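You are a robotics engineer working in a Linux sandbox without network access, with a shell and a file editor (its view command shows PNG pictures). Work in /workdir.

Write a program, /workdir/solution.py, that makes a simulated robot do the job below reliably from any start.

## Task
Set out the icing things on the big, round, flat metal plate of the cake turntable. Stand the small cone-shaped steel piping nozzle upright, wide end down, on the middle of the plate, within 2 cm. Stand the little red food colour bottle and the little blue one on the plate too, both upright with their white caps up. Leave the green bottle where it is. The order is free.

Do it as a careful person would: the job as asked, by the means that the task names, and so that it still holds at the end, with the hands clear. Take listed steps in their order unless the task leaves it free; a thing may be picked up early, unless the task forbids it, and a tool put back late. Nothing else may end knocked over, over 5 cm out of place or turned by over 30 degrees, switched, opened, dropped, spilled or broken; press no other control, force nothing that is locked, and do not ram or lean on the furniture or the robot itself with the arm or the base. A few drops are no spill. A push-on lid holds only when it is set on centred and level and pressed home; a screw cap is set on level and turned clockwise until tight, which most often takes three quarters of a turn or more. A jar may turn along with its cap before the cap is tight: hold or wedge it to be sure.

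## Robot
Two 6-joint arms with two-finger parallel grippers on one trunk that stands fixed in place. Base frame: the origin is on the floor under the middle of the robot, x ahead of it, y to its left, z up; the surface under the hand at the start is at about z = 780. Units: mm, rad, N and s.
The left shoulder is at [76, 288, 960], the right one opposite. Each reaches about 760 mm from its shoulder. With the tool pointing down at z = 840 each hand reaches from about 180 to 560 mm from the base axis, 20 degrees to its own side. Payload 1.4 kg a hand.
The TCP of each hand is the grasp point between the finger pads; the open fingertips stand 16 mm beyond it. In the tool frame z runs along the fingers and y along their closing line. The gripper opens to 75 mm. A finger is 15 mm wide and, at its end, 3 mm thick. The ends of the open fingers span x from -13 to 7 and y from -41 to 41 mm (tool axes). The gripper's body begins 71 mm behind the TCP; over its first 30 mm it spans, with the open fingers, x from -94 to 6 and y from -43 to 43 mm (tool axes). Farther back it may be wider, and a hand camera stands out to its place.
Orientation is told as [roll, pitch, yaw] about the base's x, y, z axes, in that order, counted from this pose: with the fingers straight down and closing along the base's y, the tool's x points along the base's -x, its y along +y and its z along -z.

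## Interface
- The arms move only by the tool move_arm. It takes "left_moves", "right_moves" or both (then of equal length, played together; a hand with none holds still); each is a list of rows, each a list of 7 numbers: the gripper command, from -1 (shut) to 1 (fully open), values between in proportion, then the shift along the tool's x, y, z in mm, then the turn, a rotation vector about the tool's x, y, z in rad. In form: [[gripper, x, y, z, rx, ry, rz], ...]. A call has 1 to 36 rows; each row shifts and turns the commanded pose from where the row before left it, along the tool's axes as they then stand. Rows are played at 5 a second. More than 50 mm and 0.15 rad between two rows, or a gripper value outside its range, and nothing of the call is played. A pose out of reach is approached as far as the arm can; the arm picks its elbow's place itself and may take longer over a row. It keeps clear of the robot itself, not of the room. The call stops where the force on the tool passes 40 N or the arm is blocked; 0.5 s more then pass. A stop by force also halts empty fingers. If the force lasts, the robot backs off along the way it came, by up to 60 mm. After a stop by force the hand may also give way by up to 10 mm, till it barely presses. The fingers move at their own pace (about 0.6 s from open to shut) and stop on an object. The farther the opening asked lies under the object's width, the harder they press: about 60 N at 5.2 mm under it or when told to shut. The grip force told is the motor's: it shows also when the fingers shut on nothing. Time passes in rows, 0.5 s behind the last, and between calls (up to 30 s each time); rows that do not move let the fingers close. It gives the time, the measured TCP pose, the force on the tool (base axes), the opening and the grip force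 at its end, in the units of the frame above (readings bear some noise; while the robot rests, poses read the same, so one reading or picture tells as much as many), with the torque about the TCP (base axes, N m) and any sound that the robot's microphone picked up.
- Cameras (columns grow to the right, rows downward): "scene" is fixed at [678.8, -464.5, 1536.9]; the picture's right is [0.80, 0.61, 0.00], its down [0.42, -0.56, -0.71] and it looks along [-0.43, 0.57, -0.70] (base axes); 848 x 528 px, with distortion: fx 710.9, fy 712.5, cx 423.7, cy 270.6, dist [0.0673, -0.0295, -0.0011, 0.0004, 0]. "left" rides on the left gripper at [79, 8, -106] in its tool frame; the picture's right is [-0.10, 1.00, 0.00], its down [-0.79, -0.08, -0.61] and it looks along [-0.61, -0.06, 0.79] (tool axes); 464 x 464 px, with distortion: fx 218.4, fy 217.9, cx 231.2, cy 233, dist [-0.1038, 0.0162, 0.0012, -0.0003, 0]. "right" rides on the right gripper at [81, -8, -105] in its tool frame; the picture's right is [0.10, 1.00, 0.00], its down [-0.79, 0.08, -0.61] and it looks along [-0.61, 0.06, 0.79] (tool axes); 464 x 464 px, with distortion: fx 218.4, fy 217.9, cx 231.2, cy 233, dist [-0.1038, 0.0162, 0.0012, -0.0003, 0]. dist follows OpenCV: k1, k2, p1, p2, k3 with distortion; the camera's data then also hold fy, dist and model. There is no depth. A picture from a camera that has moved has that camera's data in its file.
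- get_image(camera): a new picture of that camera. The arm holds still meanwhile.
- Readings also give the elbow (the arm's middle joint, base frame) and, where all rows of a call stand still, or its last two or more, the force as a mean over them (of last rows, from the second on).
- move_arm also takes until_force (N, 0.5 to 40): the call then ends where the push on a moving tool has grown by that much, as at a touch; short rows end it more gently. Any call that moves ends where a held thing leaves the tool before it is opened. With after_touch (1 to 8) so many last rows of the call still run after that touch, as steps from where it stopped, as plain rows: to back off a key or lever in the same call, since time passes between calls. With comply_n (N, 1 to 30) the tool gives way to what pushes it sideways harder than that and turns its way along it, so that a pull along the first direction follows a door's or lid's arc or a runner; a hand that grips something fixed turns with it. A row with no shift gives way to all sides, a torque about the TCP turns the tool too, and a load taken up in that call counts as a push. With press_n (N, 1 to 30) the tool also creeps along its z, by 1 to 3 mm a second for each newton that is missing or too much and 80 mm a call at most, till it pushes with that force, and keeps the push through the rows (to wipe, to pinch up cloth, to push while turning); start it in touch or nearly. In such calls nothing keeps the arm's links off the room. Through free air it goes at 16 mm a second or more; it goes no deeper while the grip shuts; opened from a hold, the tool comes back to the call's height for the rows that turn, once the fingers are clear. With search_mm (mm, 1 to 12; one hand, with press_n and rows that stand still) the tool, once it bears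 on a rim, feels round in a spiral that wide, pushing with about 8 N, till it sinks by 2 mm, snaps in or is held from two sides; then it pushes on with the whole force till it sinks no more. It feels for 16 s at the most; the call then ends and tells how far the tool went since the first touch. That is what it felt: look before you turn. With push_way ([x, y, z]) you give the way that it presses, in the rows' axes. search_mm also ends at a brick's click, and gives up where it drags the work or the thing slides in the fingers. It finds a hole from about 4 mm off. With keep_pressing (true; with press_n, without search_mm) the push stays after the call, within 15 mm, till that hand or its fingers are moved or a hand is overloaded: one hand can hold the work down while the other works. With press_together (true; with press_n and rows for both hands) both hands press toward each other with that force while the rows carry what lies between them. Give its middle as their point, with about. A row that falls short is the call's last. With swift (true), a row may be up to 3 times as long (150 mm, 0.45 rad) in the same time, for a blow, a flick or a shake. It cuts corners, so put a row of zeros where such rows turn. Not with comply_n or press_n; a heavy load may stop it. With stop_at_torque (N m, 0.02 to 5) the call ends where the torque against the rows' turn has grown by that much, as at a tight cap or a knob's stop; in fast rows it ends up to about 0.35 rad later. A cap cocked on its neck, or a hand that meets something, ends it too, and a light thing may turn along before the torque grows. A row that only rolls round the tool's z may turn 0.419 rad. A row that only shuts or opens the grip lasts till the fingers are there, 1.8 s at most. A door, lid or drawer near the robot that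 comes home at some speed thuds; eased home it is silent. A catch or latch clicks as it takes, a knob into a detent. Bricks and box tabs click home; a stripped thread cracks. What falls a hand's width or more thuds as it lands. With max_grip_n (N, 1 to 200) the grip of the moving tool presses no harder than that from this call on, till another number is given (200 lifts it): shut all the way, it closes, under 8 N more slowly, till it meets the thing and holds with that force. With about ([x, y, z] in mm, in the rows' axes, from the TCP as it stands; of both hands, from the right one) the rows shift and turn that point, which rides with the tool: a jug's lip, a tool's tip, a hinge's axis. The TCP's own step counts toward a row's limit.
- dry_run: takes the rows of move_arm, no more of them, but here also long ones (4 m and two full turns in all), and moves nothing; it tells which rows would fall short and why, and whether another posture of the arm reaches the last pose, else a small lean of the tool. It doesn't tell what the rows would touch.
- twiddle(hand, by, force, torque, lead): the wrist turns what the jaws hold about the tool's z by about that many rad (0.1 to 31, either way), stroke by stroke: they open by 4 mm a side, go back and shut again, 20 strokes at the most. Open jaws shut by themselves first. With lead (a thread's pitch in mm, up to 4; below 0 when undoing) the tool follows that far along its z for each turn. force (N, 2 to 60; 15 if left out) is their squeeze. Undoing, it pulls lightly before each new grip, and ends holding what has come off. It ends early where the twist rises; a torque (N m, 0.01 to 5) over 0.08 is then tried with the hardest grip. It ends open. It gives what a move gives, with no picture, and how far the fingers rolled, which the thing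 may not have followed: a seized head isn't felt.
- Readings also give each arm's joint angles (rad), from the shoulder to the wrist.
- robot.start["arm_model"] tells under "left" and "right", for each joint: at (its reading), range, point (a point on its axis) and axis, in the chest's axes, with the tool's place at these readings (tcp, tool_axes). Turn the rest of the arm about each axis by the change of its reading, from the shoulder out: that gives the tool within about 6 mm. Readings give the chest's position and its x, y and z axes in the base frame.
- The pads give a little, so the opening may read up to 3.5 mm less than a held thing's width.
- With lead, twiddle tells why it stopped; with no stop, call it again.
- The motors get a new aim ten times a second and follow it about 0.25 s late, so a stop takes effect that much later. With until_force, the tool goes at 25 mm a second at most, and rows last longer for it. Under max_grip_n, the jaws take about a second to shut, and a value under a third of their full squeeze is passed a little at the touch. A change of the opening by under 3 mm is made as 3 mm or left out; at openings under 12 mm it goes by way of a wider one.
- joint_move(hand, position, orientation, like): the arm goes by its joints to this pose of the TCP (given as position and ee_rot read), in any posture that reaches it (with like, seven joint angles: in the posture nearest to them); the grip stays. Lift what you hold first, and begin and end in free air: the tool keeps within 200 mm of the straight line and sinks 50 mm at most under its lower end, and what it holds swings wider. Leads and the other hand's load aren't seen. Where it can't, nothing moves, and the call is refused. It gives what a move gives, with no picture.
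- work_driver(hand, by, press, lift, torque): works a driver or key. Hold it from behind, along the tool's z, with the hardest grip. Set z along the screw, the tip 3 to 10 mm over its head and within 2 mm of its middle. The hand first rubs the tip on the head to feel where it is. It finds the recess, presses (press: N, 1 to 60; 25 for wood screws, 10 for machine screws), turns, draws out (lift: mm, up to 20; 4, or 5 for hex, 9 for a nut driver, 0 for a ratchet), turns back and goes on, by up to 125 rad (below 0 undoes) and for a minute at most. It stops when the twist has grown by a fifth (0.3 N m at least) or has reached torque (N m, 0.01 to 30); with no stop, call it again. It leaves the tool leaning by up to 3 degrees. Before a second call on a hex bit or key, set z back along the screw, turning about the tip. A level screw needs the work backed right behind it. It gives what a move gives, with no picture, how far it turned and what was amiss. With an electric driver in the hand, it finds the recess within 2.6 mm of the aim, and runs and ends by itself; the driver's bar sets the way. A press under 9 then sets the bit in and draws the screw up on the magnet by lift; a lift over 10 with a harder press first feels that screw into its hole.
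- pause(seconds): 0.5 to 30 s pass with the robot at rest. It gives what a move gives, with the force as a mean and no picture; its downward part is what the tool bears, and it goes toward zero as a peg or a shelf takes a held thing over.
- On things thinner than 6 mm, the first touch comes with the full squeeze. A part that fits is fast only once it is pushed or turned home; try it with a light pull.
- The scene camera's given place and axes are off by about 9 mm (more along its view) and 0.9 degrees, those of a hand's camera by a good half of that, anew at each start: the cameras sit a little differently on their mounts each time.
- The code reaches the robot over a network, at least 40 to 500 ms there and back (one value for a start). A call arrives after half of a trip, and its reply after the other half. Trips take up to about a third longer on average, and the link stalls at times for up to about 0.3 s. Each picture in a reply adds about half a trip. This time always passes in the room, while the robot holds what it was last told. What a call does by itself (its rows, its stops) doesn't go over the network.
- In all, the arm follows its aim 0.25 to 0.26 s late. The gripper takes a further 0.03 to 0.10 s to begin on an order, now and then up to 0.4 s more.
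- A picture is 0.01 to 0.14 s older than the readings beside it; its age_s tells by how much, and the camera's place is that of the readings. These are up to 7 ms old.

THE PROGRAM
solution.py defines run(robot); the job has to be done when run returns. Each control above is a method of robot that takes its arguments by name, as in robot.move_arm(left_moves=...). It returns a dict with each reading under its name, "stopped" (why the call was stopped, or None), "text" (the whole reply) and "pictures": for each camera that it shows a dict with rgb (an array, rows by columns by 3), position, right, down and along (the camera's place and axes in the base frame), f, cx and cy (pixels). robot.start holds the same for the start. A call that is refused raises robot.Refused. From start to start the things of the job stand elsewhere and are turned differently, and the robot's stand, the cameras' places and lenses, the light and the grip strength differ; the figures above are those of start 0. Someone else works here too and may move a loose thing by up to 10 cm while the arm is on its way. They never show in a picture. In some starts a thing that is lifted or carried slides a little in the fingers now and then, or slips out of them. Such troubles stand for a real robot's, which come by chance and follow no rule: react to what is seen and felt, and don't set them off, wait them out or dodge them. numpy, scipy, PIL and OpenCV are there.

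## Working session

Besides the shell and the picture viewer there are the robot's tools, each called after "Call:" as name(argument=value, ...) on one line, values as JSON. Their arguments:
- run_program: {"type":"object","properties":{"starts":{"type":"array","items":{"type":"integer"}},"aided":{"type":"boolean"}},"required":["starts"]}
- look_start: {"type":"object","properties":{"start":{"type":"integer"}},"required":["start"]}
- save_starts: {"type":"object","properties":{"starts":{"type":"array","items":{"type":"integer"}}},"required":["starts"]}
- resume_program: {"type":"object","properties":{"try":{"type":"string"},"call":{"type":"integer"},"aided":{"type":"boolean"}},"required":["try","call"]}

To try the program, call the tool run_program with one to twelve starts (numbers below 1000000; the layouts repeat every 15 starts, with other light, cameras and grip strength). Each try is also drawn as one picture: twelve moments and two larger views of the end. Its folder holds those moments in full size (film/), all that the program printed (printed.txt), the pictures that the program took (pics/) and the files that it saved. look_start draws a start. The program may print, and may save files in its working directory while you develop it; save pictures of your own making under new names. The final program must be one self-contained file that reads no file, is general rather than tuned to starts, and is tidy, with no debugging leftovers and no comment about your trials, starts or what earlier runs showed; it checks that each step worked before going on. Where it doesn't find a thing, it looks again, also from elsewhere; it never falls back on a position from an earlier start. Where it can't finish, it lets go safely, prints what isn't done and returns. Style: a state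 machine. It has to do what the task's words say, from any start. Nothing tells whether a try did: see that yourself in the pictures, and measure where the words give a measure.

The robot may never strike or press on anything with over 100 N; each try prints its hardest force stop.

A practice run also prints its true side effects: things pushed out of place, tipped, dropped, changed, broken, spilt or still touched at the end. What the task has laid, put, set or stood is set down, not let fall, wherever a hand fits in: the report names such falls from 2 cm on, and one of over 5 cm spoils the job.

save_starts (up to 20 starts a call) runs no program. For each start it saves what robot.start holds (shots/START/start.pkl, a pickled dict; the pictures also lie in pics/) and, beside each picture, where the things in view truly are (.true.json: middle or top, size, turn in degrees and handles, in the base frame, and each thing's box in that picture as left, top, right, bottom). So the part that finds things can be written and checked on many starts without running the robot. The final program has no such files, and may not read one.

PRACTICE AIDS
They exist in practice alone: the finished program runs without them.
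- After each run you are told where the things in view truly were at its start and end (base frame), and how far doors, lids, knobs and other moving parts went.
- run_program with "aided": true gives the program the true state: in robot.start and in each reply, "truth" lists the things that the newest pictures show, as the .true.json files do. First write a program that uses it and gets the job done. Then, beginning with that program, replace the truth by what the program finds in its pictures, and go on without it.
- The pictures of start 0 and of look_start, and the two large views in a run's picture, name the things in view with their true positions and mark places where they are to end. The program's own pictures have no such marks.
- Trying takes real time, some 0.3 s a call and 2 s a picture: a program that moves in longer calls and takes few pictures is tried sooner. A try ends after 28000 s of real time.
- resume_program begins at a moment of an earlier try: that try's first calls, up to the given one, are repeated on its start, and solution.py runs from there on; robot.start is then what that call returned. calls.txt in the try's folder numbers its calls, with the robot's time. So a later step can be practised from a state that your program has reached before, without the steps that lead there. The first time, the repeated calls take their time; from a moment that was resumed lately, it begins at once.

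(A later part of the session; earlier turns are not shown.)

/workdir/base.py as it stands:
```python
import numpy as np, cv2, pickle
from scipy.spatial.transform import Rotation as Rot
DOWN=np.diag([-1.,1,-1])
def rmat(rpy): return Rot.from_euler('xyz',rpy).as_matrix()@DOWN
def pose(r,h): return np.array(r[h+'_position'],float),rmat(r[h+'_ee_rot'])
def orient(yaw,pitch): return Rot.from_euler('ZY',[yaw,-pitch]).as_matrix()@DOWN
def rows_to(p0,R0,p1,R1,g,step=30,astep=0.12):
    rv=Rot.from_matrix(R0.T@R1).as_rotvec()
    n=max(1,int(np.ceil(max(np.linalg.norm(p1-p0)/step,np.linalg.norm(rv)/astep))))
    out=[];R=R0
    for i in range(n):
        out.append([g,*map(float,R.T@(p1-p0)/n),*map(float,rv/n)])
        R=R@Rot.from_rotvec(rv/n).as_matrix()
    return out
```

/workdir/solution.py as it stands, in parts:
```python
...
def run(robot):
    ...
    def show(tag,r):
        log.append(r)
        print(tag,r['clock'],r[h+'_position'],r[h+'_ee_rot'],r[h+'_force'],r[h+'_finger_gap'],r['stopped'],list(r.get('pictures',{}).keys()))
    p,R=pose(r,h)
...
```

View /workdir/v/a.png

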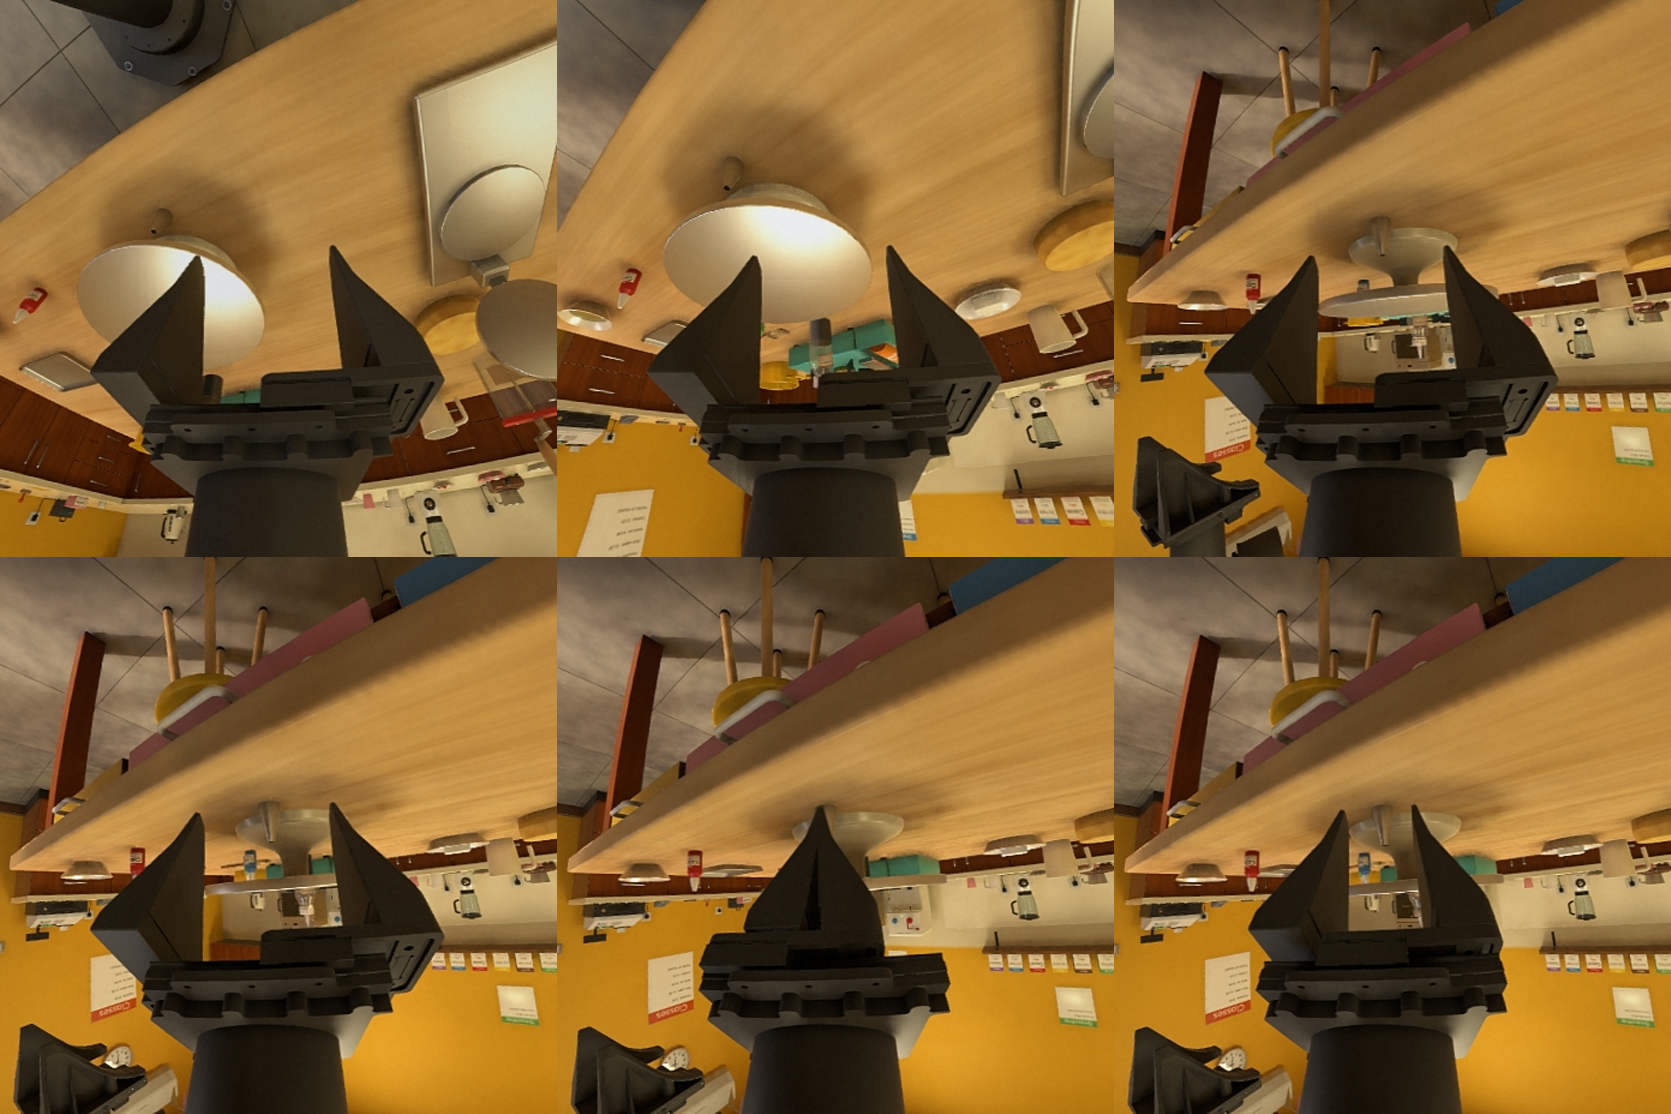

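```bash
cd /workdir; cat > dev.py <<'E'
import numpy as np, cv2, pickle, json
from base import *
def load_pic(path):
    p=json.load(open(path[:-4]+'.json'))
    for k in ('position','right','down','along','dist'): p[k]=np.array(p[k],float)
    p['rgb']=cv2.imread(path)[:,:,::-1].copy()
    return p
def proj(p,X):
    X=np.atleast_2d(X)-p['position']
    z=X@p['along']; x=X@p['right']/z; y=X@p['down']/z
    k1,k2,p1,p2,k3=p['dist']; r2=x*x+y*y; d=1+k1*r2+k2*r2*r2+k3*r2**3
    return np.stack([p['f']*(x*d+2*p1*x*y+p2*(r2+2*x*x))+p['cx'],p['fy']*(y*d+p1*(r2+2*y*y)+2*p2*x*y)+p['cy']],-1)
def ray(p,uv):
    K=np.array([[p['f'],0,p['cx']],[0,p['fy'],p['cy']],[0,0,1]])
    n=cv2.undistortPoints(np.array(uv,float).reshape(-1,1,2),K,p['dist']).reshape(-1,2)
    return n[:,:1]*p['right']+n[:,1:]*p['down']+p['along']
def gam(i,g=0.5): return (255*(i/255.)**g).astype(np.uint8)
E
python3 - <<'E'
from dev import *
P='runs/002_start1/pics/'
out=[]
for n in ('026','045'):
    im=gam(cv2.imread(P+n+'_left.png'),0.45)[190:430,60:390]
    im=cv2.resize(im,None,fx=3.5,fy=3.5,interpolation=cv2.INTER_CUBIC)
    for u in range(60,390,20):
        cv2.putText(im,str(u),(int((u-60+.5)*3.5)-10,12),0,0.35,(0,0,0)); cv2.line(im,(int((u-60+.5)*3.5),14),(int((u-60+.5)*3.5),22),(0,0,0))
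    for v in range(200,430,20):
        cv2.putText(im,str(v),(0,int((v-190+.5)*3.5)+4),0,0.35,(0,0,0)); cv2.line(im,(24,int((v-190+.5)*3.5)),(32,int((v-190+.5)*3.5)),(0,0,0))
    out.append(im)
cv2.imwrite('v/a.png',np.vstack(out))
for s in range(20):
    d=pickle.load(open(f'shots/{s}/start.pkl','rb'))
    o=[]
    for h in ('left','right'):
        p,R=pose(d,h); c=d['pictures'][h]
        o.append((np.round(R.T@(c['position']-p),1),np.round(R.T@c['along'],3),c['f'],c['cx'],c['cy']))
    if s<6: print(s,o)
E
```

```text
0 [(array([  79.1,    7.8, -107.3]), array([-0.609, -0.06 ,  0.791]), 218.4, 231.2, 233.0), (array([  80.8,   -7.9, -105.4]), array([-0.609,  0.061,  0.791]), 218.4, 231.2, 233.0)]
1 [(array([  79.2,    7.9, -107. ]), array([-0.61, -0.06,  0.79]), 218.4, 231.2, 233.0), (array([  79.6,   -7.9, -105.9]), array([-0.61 ,  0.059,  0.79 ]), 218.4, 231.2, 233.0)]
2 [(array([  79.2,    7.5, -107. ]), array([-0.609, -0.059,  0.791]), 218.4, 231.2, 233.0), (array([  79.4,   -7.4, -106.5]), array([-0.609,  0.06 ,  0.791]), 218.4, 231.2, 233.0)]
3 [(array([  79.4,    7.9, -106.4]), array([-0.609, -0.06 ,  0.791]), 218.4, 231.2, 233.0), (array([  79.5,   -8. , -106. ]), array([-0.609,  0.06 ,  0.791]), 218.4, 231.2, 233.0)]
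4 [(array([  79.8,    7.6, -106.7]), array([-0.61 , -0.061,  0.79 ]), 218.4, 231.2, 233.0), (array([  80. ,   -7.5, -105.7]), array([-0.61 ,  0.058,  0.79 ]), 218.4, 231.2, 233.0)]
5 [(array([  79.8,    7.3, -106.9]), array([-0.61 , -0.059,  0.79 ]), 218.4, 231.2, 233.0), (array([  79.6,   -7.5, -105.8]), array([-0.61,  0.06,  0.79]), 218.4, 231.2, 233.0)]
```

View /workdir/v/a.png

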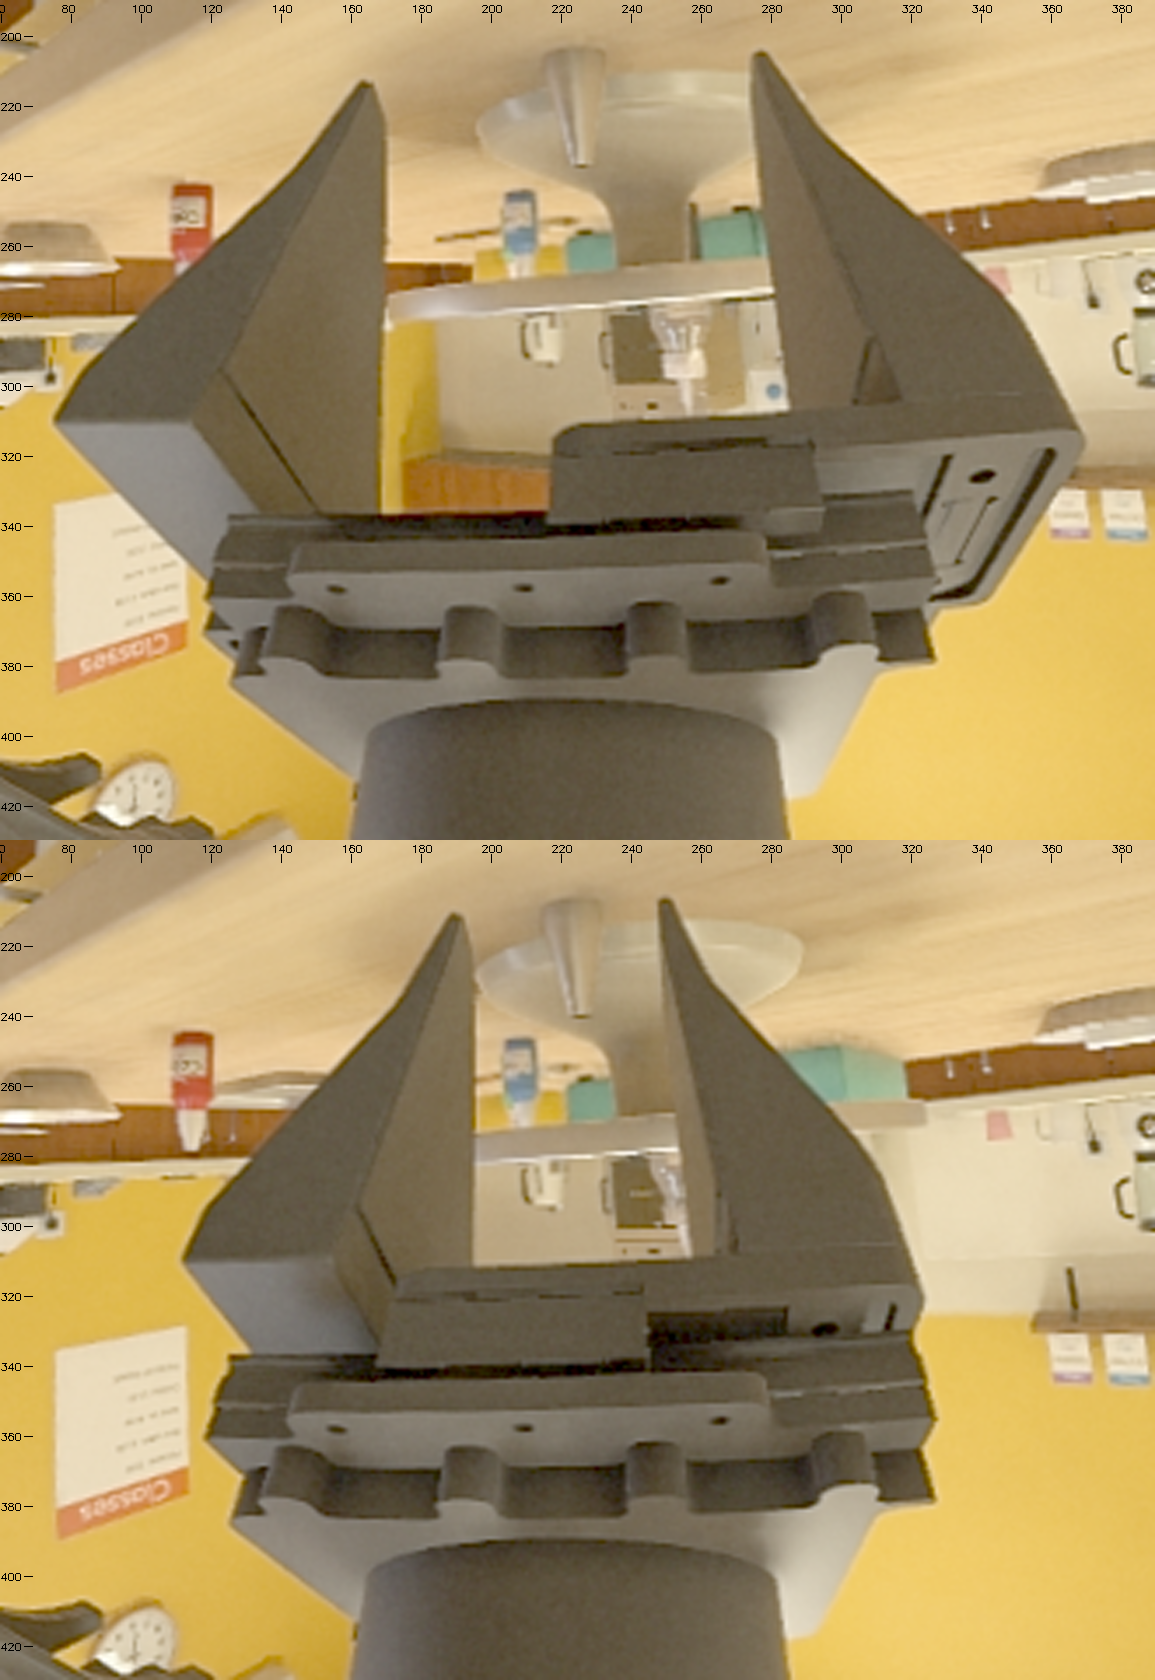

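```bash
cd /workdir; python3 - <<'E'
from dev import *
d=pickle.load(open('shots/1/start.pkl','rb'))
c=dict(d['pictures']['left']); p,R=pose(d,'left')
for k in ('right','down','along'): c[k]=R.T@c[k]
c['position']=R.T@(c['position']-p)
def tri(a,b,shift):
    r1=ray(c,a)[0]; r2=ray(c,b)[0]
    t=np.linalg.lstsq(np.stack([r1,-r2],1),-np.array([0,shift,0]),rcond=None)[0]
    return np.round(c['position']+t[0]*r1,1)
print('tipL',tri((164,213),(190,211),18.45))
print('tipR',tri((277,204.5),(249.7,206.5),-18.45))
print('outer top L',tri((75.5,310),(112,310),18.45))
print('inner top L',tri((115,310),(153.5,309),18.45))
print('inner L',tri((123,295),(162,294),18.45))
print('outer R',tri((369,314),(323,316),-18.45))
print('outer R mid',tri((347,273),(305,275),-18.45))
print('outer R low',tri((295,229),(263,231),-18.45))
print(proj(c,[[7,-39,16],[7,39,16],[2,-39,16],[2,39,16],[-13,-37.5,16],[-13,37.5,16],[0,0,0]]))
# plate radius: edge strength along circles
for s in (0,3,5,8,10,11,13,18):
    d=pickle.load(open(f'shots/{s}/start.pkl','rb')); c=d['pictures']['scene']
    T=[t for t in json.load(open(f'shots/{s}/pics/000_scene.true.json'))['things'] if t['name']=='cake turntable plate'][0]
    a=np.linspace(0,2*np.pi,360)
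    for r in (130,):
        uv=proj(c,np.stack([T['centre'][0]+r*np.cos(a),T['centre'][1]+r*np.sin(a),874+0*a],1))
        print(s,np.round(uv.min(0)),np.round(uv.max(0)),T['box'],np.ptp(uv[:,0]).round(1),T['box'][2]-T['box'][0])
E
```

```text
tipL [  3.4 -46.3  19.8]
tipR [ 2.1 31.4 20.4]
outer top L [  2.6 -70.1 -55.5]
inner top L [ -0.6 -52.5 -53.7]
inner L [  4.2 -48.2 -49.2]
outer R [ -0.8  54.7 -62.4]
outer R mid [  4.7  51.1 -45.2]
outer R low [ 1.5 37.2 -7.2]
[[171.60041884 210.55444269]
 [290.0968104  200.51141563]
 [173.49374296 216.77489981]
 [289.64087883 207.13333228]
 [180.82604093 233.89094146]
 [286.18173042 225.64802658]
 [230.94809479 228.60712158]]
0 [473. 260.] [693. 426.] [476, 257, 698, 429] 219.6 222
3 [382. 316.] [630. 524.] [390, 317, 643, 536] 248.0 253
5 [486. 243.] [708. 396.] [485, 235, 709, 393] 222.7 224
8 [466. 206.] [675. 358.] [471, 190, 688, 353] 208.9 217
10 [416. 227.] [614. 352.] [392, 229, 588, 361] 197.6 196
11 [335. 315.] [588. 492.] [333, 318, 586, 505] 253.3 253
13 [444. 227.] [598. 355.] [444, 219, 595, 347] 154.1 151
18 [371. 333.] [544. 497.] [370, 336, 541, 499] 173.2 171
```

```bash
cd /workdir; python3 - <<'E'
from dev import *
out=[]
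for s,h,sg,box,off in ((4,'left',1,(200,130,380,270),(0,0)),(10,'right',-1,(80,170,320,240),(0,0))):
    d=pickle.load(open(f'shots/{s}/start.pkl','rb')); c=d['pictures']['scene']; p,R=pose(d,h)
    # back-project picked outline pixels to the finger's plane
    x0,y0,w,hh=box; k=3.5 if s==4 else 1330/320
    im=gam(c['rgb'][y0:y0+hh,x0:x0+w,::-1],0.5); im=cv2.resize(im,None,fx=k,fy=k,interpolation=cv2.INTER_CUBIC)
    def pl(P,col):
        uv=(proj(c,np.array(P,float)@R.T+p)-[x0,y0]+.5+off)*k
        cv2.polylines(im,[uv.astype(np.int32)],True,col,1)
    y=sg*38
    pl([[7,y,16],[-8,y,16],[-13,y,10],[-92,y,-55],[-92,y,-66],[7,y,-66]],(0,0,255))
    y=sg*62
    pl([[7,y,-55],[-92,y,-55],[-92,y,-66],[7,y,-66]],(0,255,0))
    y=sg*43
    pl([[6,y,-71],[-94,y,-71],[-94,y,-101],[6,y,-101]],(255,0,0))
    pl([[80,8*sg,-106],[-44,0,-106],[-44,0,-190]],(255,0,255))
    out.append(im[:,:1330])
cv2.imwrite('v/a.png',np.vstack(out))
E
```

```text
(no output)
```

View /workdir/v/a.png

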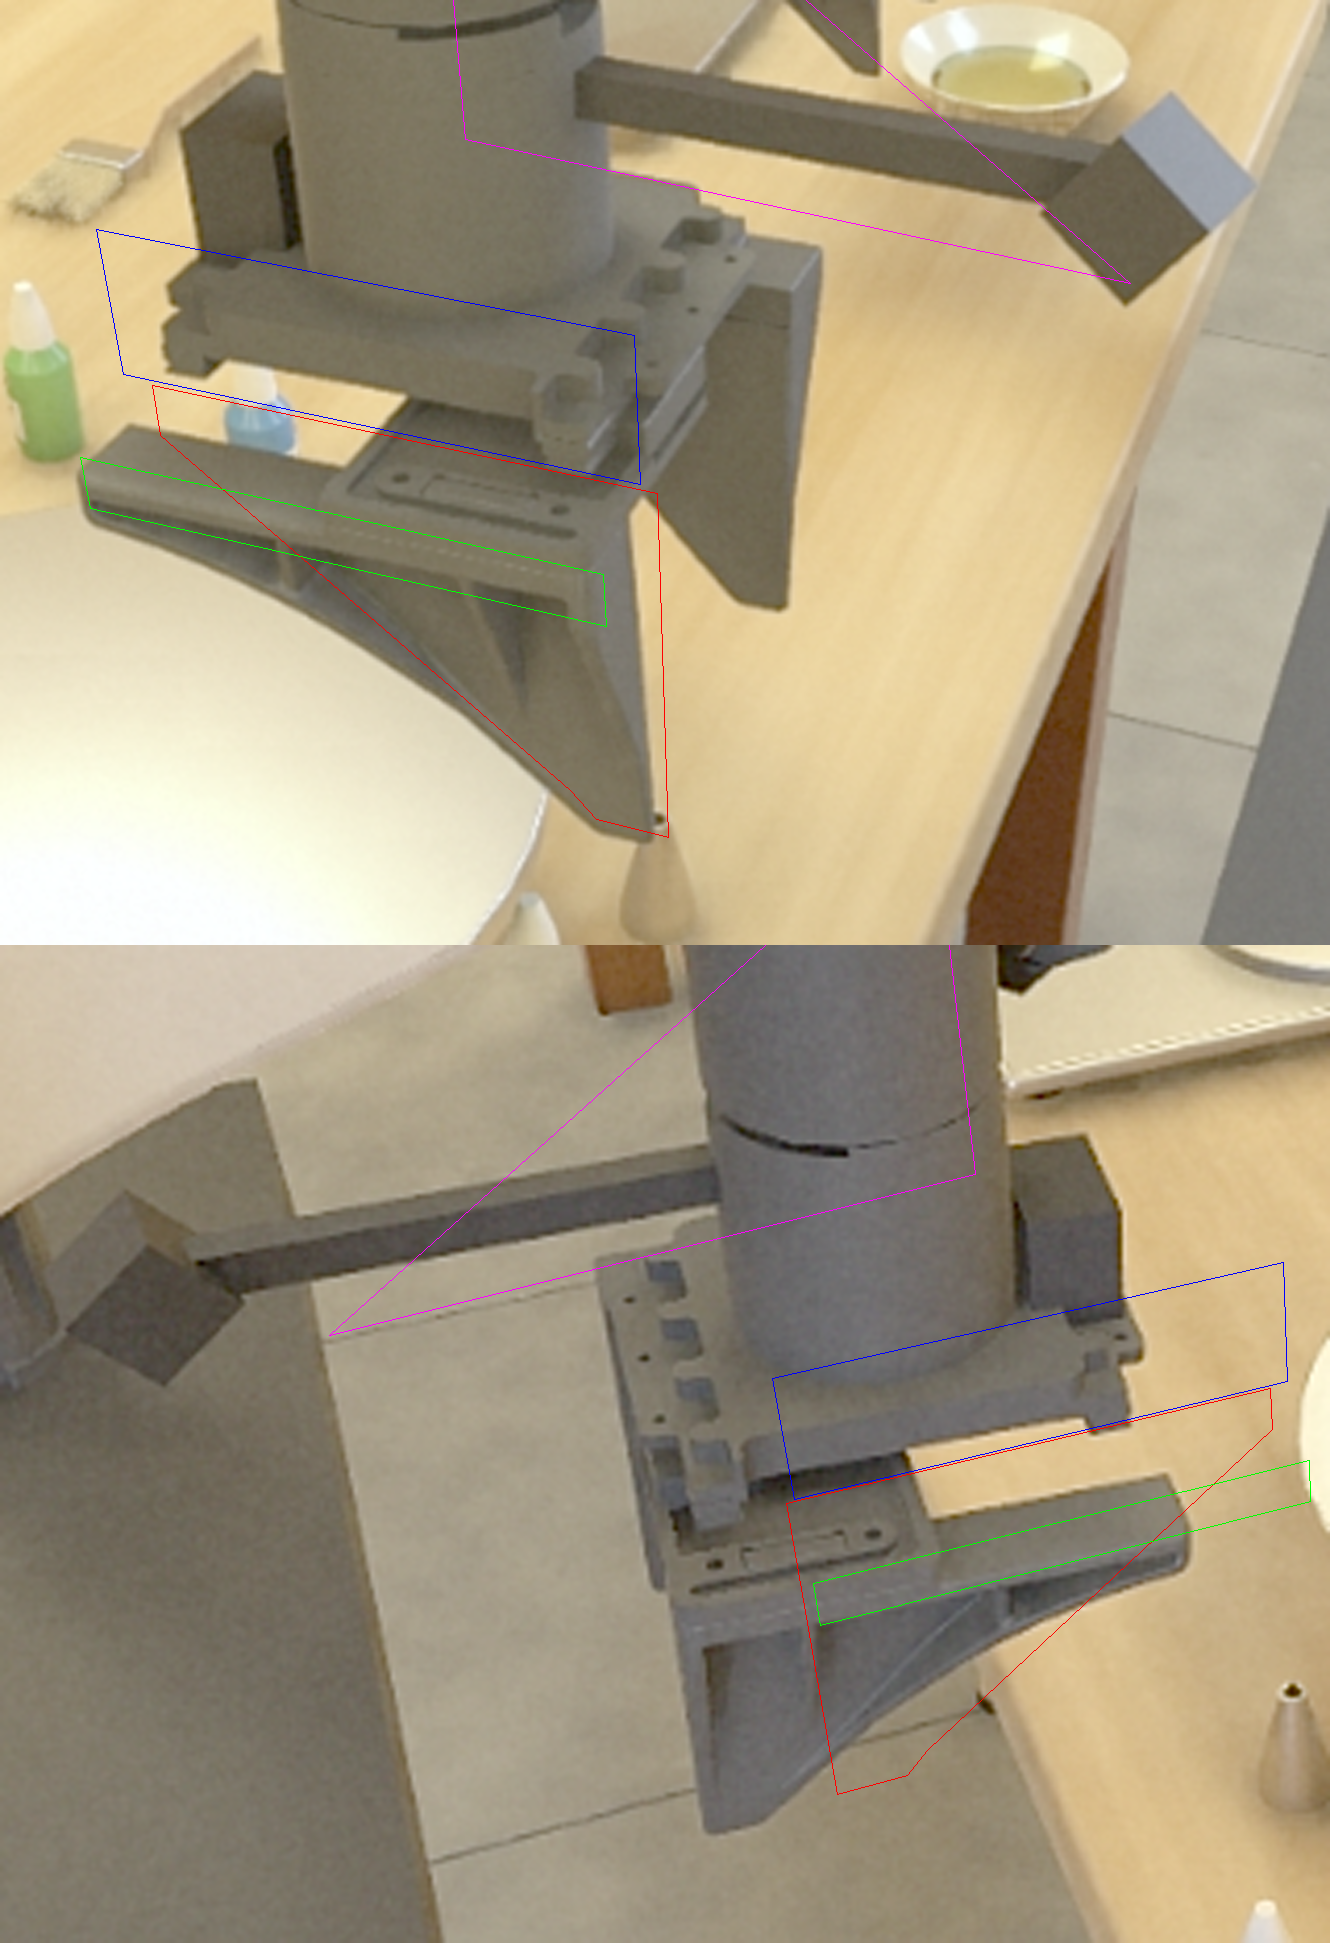

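```bash
cd /workdir; cat >> base.py <<'E'
SIDE={'left':1,'right':-1}
QLO=np.array([-2.583,-1.536,0.035,-1.536,0.035,-2.059]); QHI=np.array([3.019,2.059,3.054,1.536,3.107,2.059])
def rz(a): return Rot.from_rotvec([0,0,a]).as_matrix()
def ry(a): return Rot.from_rotvec([0,a,0]).as_matrix()
def rx(a): return Rot.from_rotvec([a,0,0]).as_matrix()
def joints(r,h): return np.delete(np.array(r[h+'_joint angles'],float),2)
def fk(h,q):
    s=SIDE[h]
    R=rz(-s*q[0]); p=np.array([60,300*s,960.])+R@[20,0,0]
    R=R@ry(q[1]); p=p+R@[0,0,264]
    R=R@ry(q[2]); p=p+R@[-60,0,245]
    R=R@ry(q[3]); p=p+R@[0,0,74]
    R=R@rx(-s*(q[4]-np.pi/2))@rz(-s*q[5])
    return p+R@[44.2,0,166.3],R
def ik(h,p,R):
    s=SIDE[h]
    w=p-R@[44.2,0,166.3]-[60,300*s,960.]
    az=np.arctan2(w[1],w[0]); M=rz(-az)@R
    psi=np.arctan2(M[0,2],M[2,2])%(2*np.pi)
    b=-np.arcsin(M[1,2]); c=np.arctan2(M[1,0],M[1,1])
    r=np.hypot(w[0],w[1])-20-74*np.sin(psi); z=w[2]-74*np.cos(psi)
    d=np.hypot(r,z); L1,L2=264,np.hypot(60,245)
    if d>513: return None
    e=np.arccos((d*d-L1*L1-L2*L2)/(2*L1*L2))
    q1=np.arctan2(r,z)-np.arctan2(L2*np.sin(e),L1+L2*np.cos(e)); q2=e+np.arctan2(60,245)
    q=np.array([-s*az,q1,q2,psi-q1-q2,np.pi/2-s*b,-s*c])
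    return q if np.all(q>QLO+.02) and np.all(q<QHI-.02) else None
E
python3 - <<'E'
from dev import *
L=pickle.load(open('runs/002_start1/log.pkl','rb'))+[pickle.load(open(f'shots/{s}/start.pkl','rb')) for s in range(6)]
for r in L[::4]+L[-6:]:
    if 'clock' not in r: continue
    for h in SIDE:
        p,R=pose(r,h); q=joints(r,h); p2,R2=fk(h,q); q2=ik(h,p,R)
        print(h,np.round(p2-p,1),np.round(Rot.from_matrix(R.T@R2).as_rotvec(),3),None if q2 is None else np.round(q2-q,3))
E
```

```text
left [-0.3  0.   0.1] [-0.002 -0.001 -0.001] None
right [-0.1  0.2  0.1] [-0.001  0.    -0.   ] None
left [ 0.2 -0.4  0.5] [ 0.001 -0.003 -0.   ] None
right [-0.4  0.4  0.5] [-0.001 -0.002 -0.   ] None
left [-0.1 -0.1 -0. ] [-0.    -0.002  0.   ] [-0.001  0.002 -0.003  0.003 -0.    -0.   ]
right [-0.2  0.4  0.1] [-0.001  0.    -0.   ] None
left [-0.1  0.  -0.4] [-0.001  0.002 -0.001] [-0.001 -0.002  0.001 -0.001 -0.001 -0.002]
right [-0.2  0.4  0.1] [-0.001  0.    -0.   ] None
left [-0.2  0.3 -0.5] [0.001 0.002 0.001] [ 0.001 -0.001 -0.001  0.     0.002  0.002]
right [-0.2  0.3  0.1] [-0.001  0.    -0.   ] None
left [-0.   0.1  0.1] [-0.  0.  0.] [-0.     0.     0.    -0.001 -0.     0.   ]
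right [-0.2  0.3  0.1] [-0.001  0.    -0.   ] None
left [-0.7  0.3 -0.3] [0.    0.001 0.001] [-0.001  0.001 -0.002 -0.001  0.     0.   ]
right [-0.6  0.2 -0.4] [0.    0.002 0.   ] None
left [-0.3 -0.  -0.1] [0.    0.001 0.001] None
right [-0.4  0.2  0.1] [ 0.     0.    -0.002] [-0.001  0.001 -0.002  0.    -0.     0.001]
left [-0.4 -0.2 -0. ] [-0.     0.     0.002] None
right [-0.2  0.1  0.1] [ 0.    -0.003  0.   ] [-0.     0.003 -0.004  0.003 -0.    -0.   ]
left [-0.3 -0.  -0.1] [0.    0.001 0.001] None
right [-0.4  0.2  0.1] [ 0.     0.    -0.002] [-0.001  0.001 -0.002  0.    -0.     0.001]
left [-0.3  0.   0.1] [-0.002 -0.001 -0.001] None
right [-0.1  0.2  0.1] [-0.001  0.    -0.   ] None
left [-0.1  0.1 -0. ] [-0.    -0.001  0.   ] [ 0.     0.001 -0.001  0.001 -0.     0.   ]
right [0.2 0.1 0.3] [ 0.    -0.001  0.002] [-0.     0.     0.001 -0.001 -0.    -0.002]
left [-0.   0.2 -0.2] [-0.001 -0.001  0.   ] None
right [-0.4  0.2 -0. ] [-0.001  0.001 -0.001] None
left [-0.4 -0.2 -0. ] [-0.     0.     0.002] None
right [-0.2  0.1  0.1] [ 0.    -0.003  0.   ] [-0.     0.003 -0.004  0.003 -0.    -0.   ]
left [-0.3  0.3  0.1] [-0.    -0.001 -0.003] [ 0.001  0.002 -0.002  0.001 -0.    -0.002]
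right [-0.3 -0.2 -0.1] [ 0.    -0.001  0.001] [ 0.     0.001 -0.003  0.002 -0.    -0.001]
```

```bash
cd /workdir; cat base.py > solution.py; cat >> solution.py <<'E'
def run(robot):
    r=robot.start; log=[('start',None,r)]
    T=r['truth']
    plate=np.array([t for t in T if t['name']=='cake turntable plate'][0]['centre'])
    state={'r':r}
    def go(h,p1,R1,g=1):
        q1=ik(h,p1,R1)
        if q1 is None: return False
        p,R=pose(state['r'],h); q0=joints(state['r'],h)
        n=int(max(2,np.abs(q1-q0).max()/0.08,np.linalg.norm(p1-p)/25))
        rows=[]
        for k in range(1,n+1):
            pp,RR=fk(h,q0+(q1-q0)*k/n)
            rows+=rows_to(p,R,pp,RR,g,45,.14); p,R=pp,RR
        rows.append([g,0,0,0,0,0,0])
        for i in range(0,len(rows),36):
            state['r']=robot.move_arm(**{h+'_moves':rows[i:i+36]})
        r=state['r']; p,R=pose(r,h)
        print(h,np.round(p1),np.round(p-p1,1),np.round(Rot.from_matrix(R1.T@R).as_rotvec(),3),np.round(joints(r,h)-q1,3),r['stopped'],r[h+'_force'])
        return True
    def snap(h):
        im=robot.get_image(camera=h); log.append((h,im['pictures'][h],state['r']))
    rng=np.random.default_rng(0)
    for h in SIDE:
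        assert go(h,np.array([300,SIDE[h]*330,1000.]),orient(0,.3))
    log.append(('scene',robot.get_image(camera='scene')['pictures']['scene'],state['r']))
    for h in SIDE:
        s=SIDE[h]; n=0
        for k in range(600):
            p=np.array([plate[0]+rng.uniform(-200,80),plate[1]+rng.uniform(-200,130),rng.uniform(935,1020)])
            az=np.arctan2(p[1]-300*s,p[0]-60)
            R=orient(az+rng.uniform(-1.1,1.1),rng.uniform(-.2,.7))
            c=p+R@[80,0,-106]; d=R.T@(plate-c); d/=np.linalg.norm(d)
            u=d[1]/(d@[-.61,0,.79]); v=(d@[-.79,0,-.61])/(d@[-.61,0,.79])
            if c[2]<1000 or abs(u)>.6 or v>.1 or v<-.6 or p[1]*s<-100: continue
            if go(h,p,R):
                snap(h); n+=1
                if n>=12: break
        assert go(h,np.array([300,SIDE[h]*330,1000.]),orient(0,.3))
    for t in T:
        if t['name'] in('piping nozzle','food colour bottle') and t['yaw']!=90 and t['centre'][0]<plate[0]-60:
            c=np.array(t['centre']); h='left' if c[1]>0 else 'right'; s=SIDE[h]
            az=np.arctan2(c[1]-300*s,c[0]-60); R=orient(az,.8); f=np.array([np.cos(az),np.sin(az),0])
            p=np.array([c[0],c[1],835])-f*35
            if go(h,p+[0,0,130],R) :
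                snap(h)
                if go(h,p+[0,0,50],R): snap(h)
                if go(h,p,R): snap(h)
                go(h,p+[0,0,130],R)
            go(h,np.array([300,SIDE[h]*330,1000.]),orient(0,.3))
    pickle.dump(log,open('log.pkl','wb'))
E
```

```text
(no output)
```

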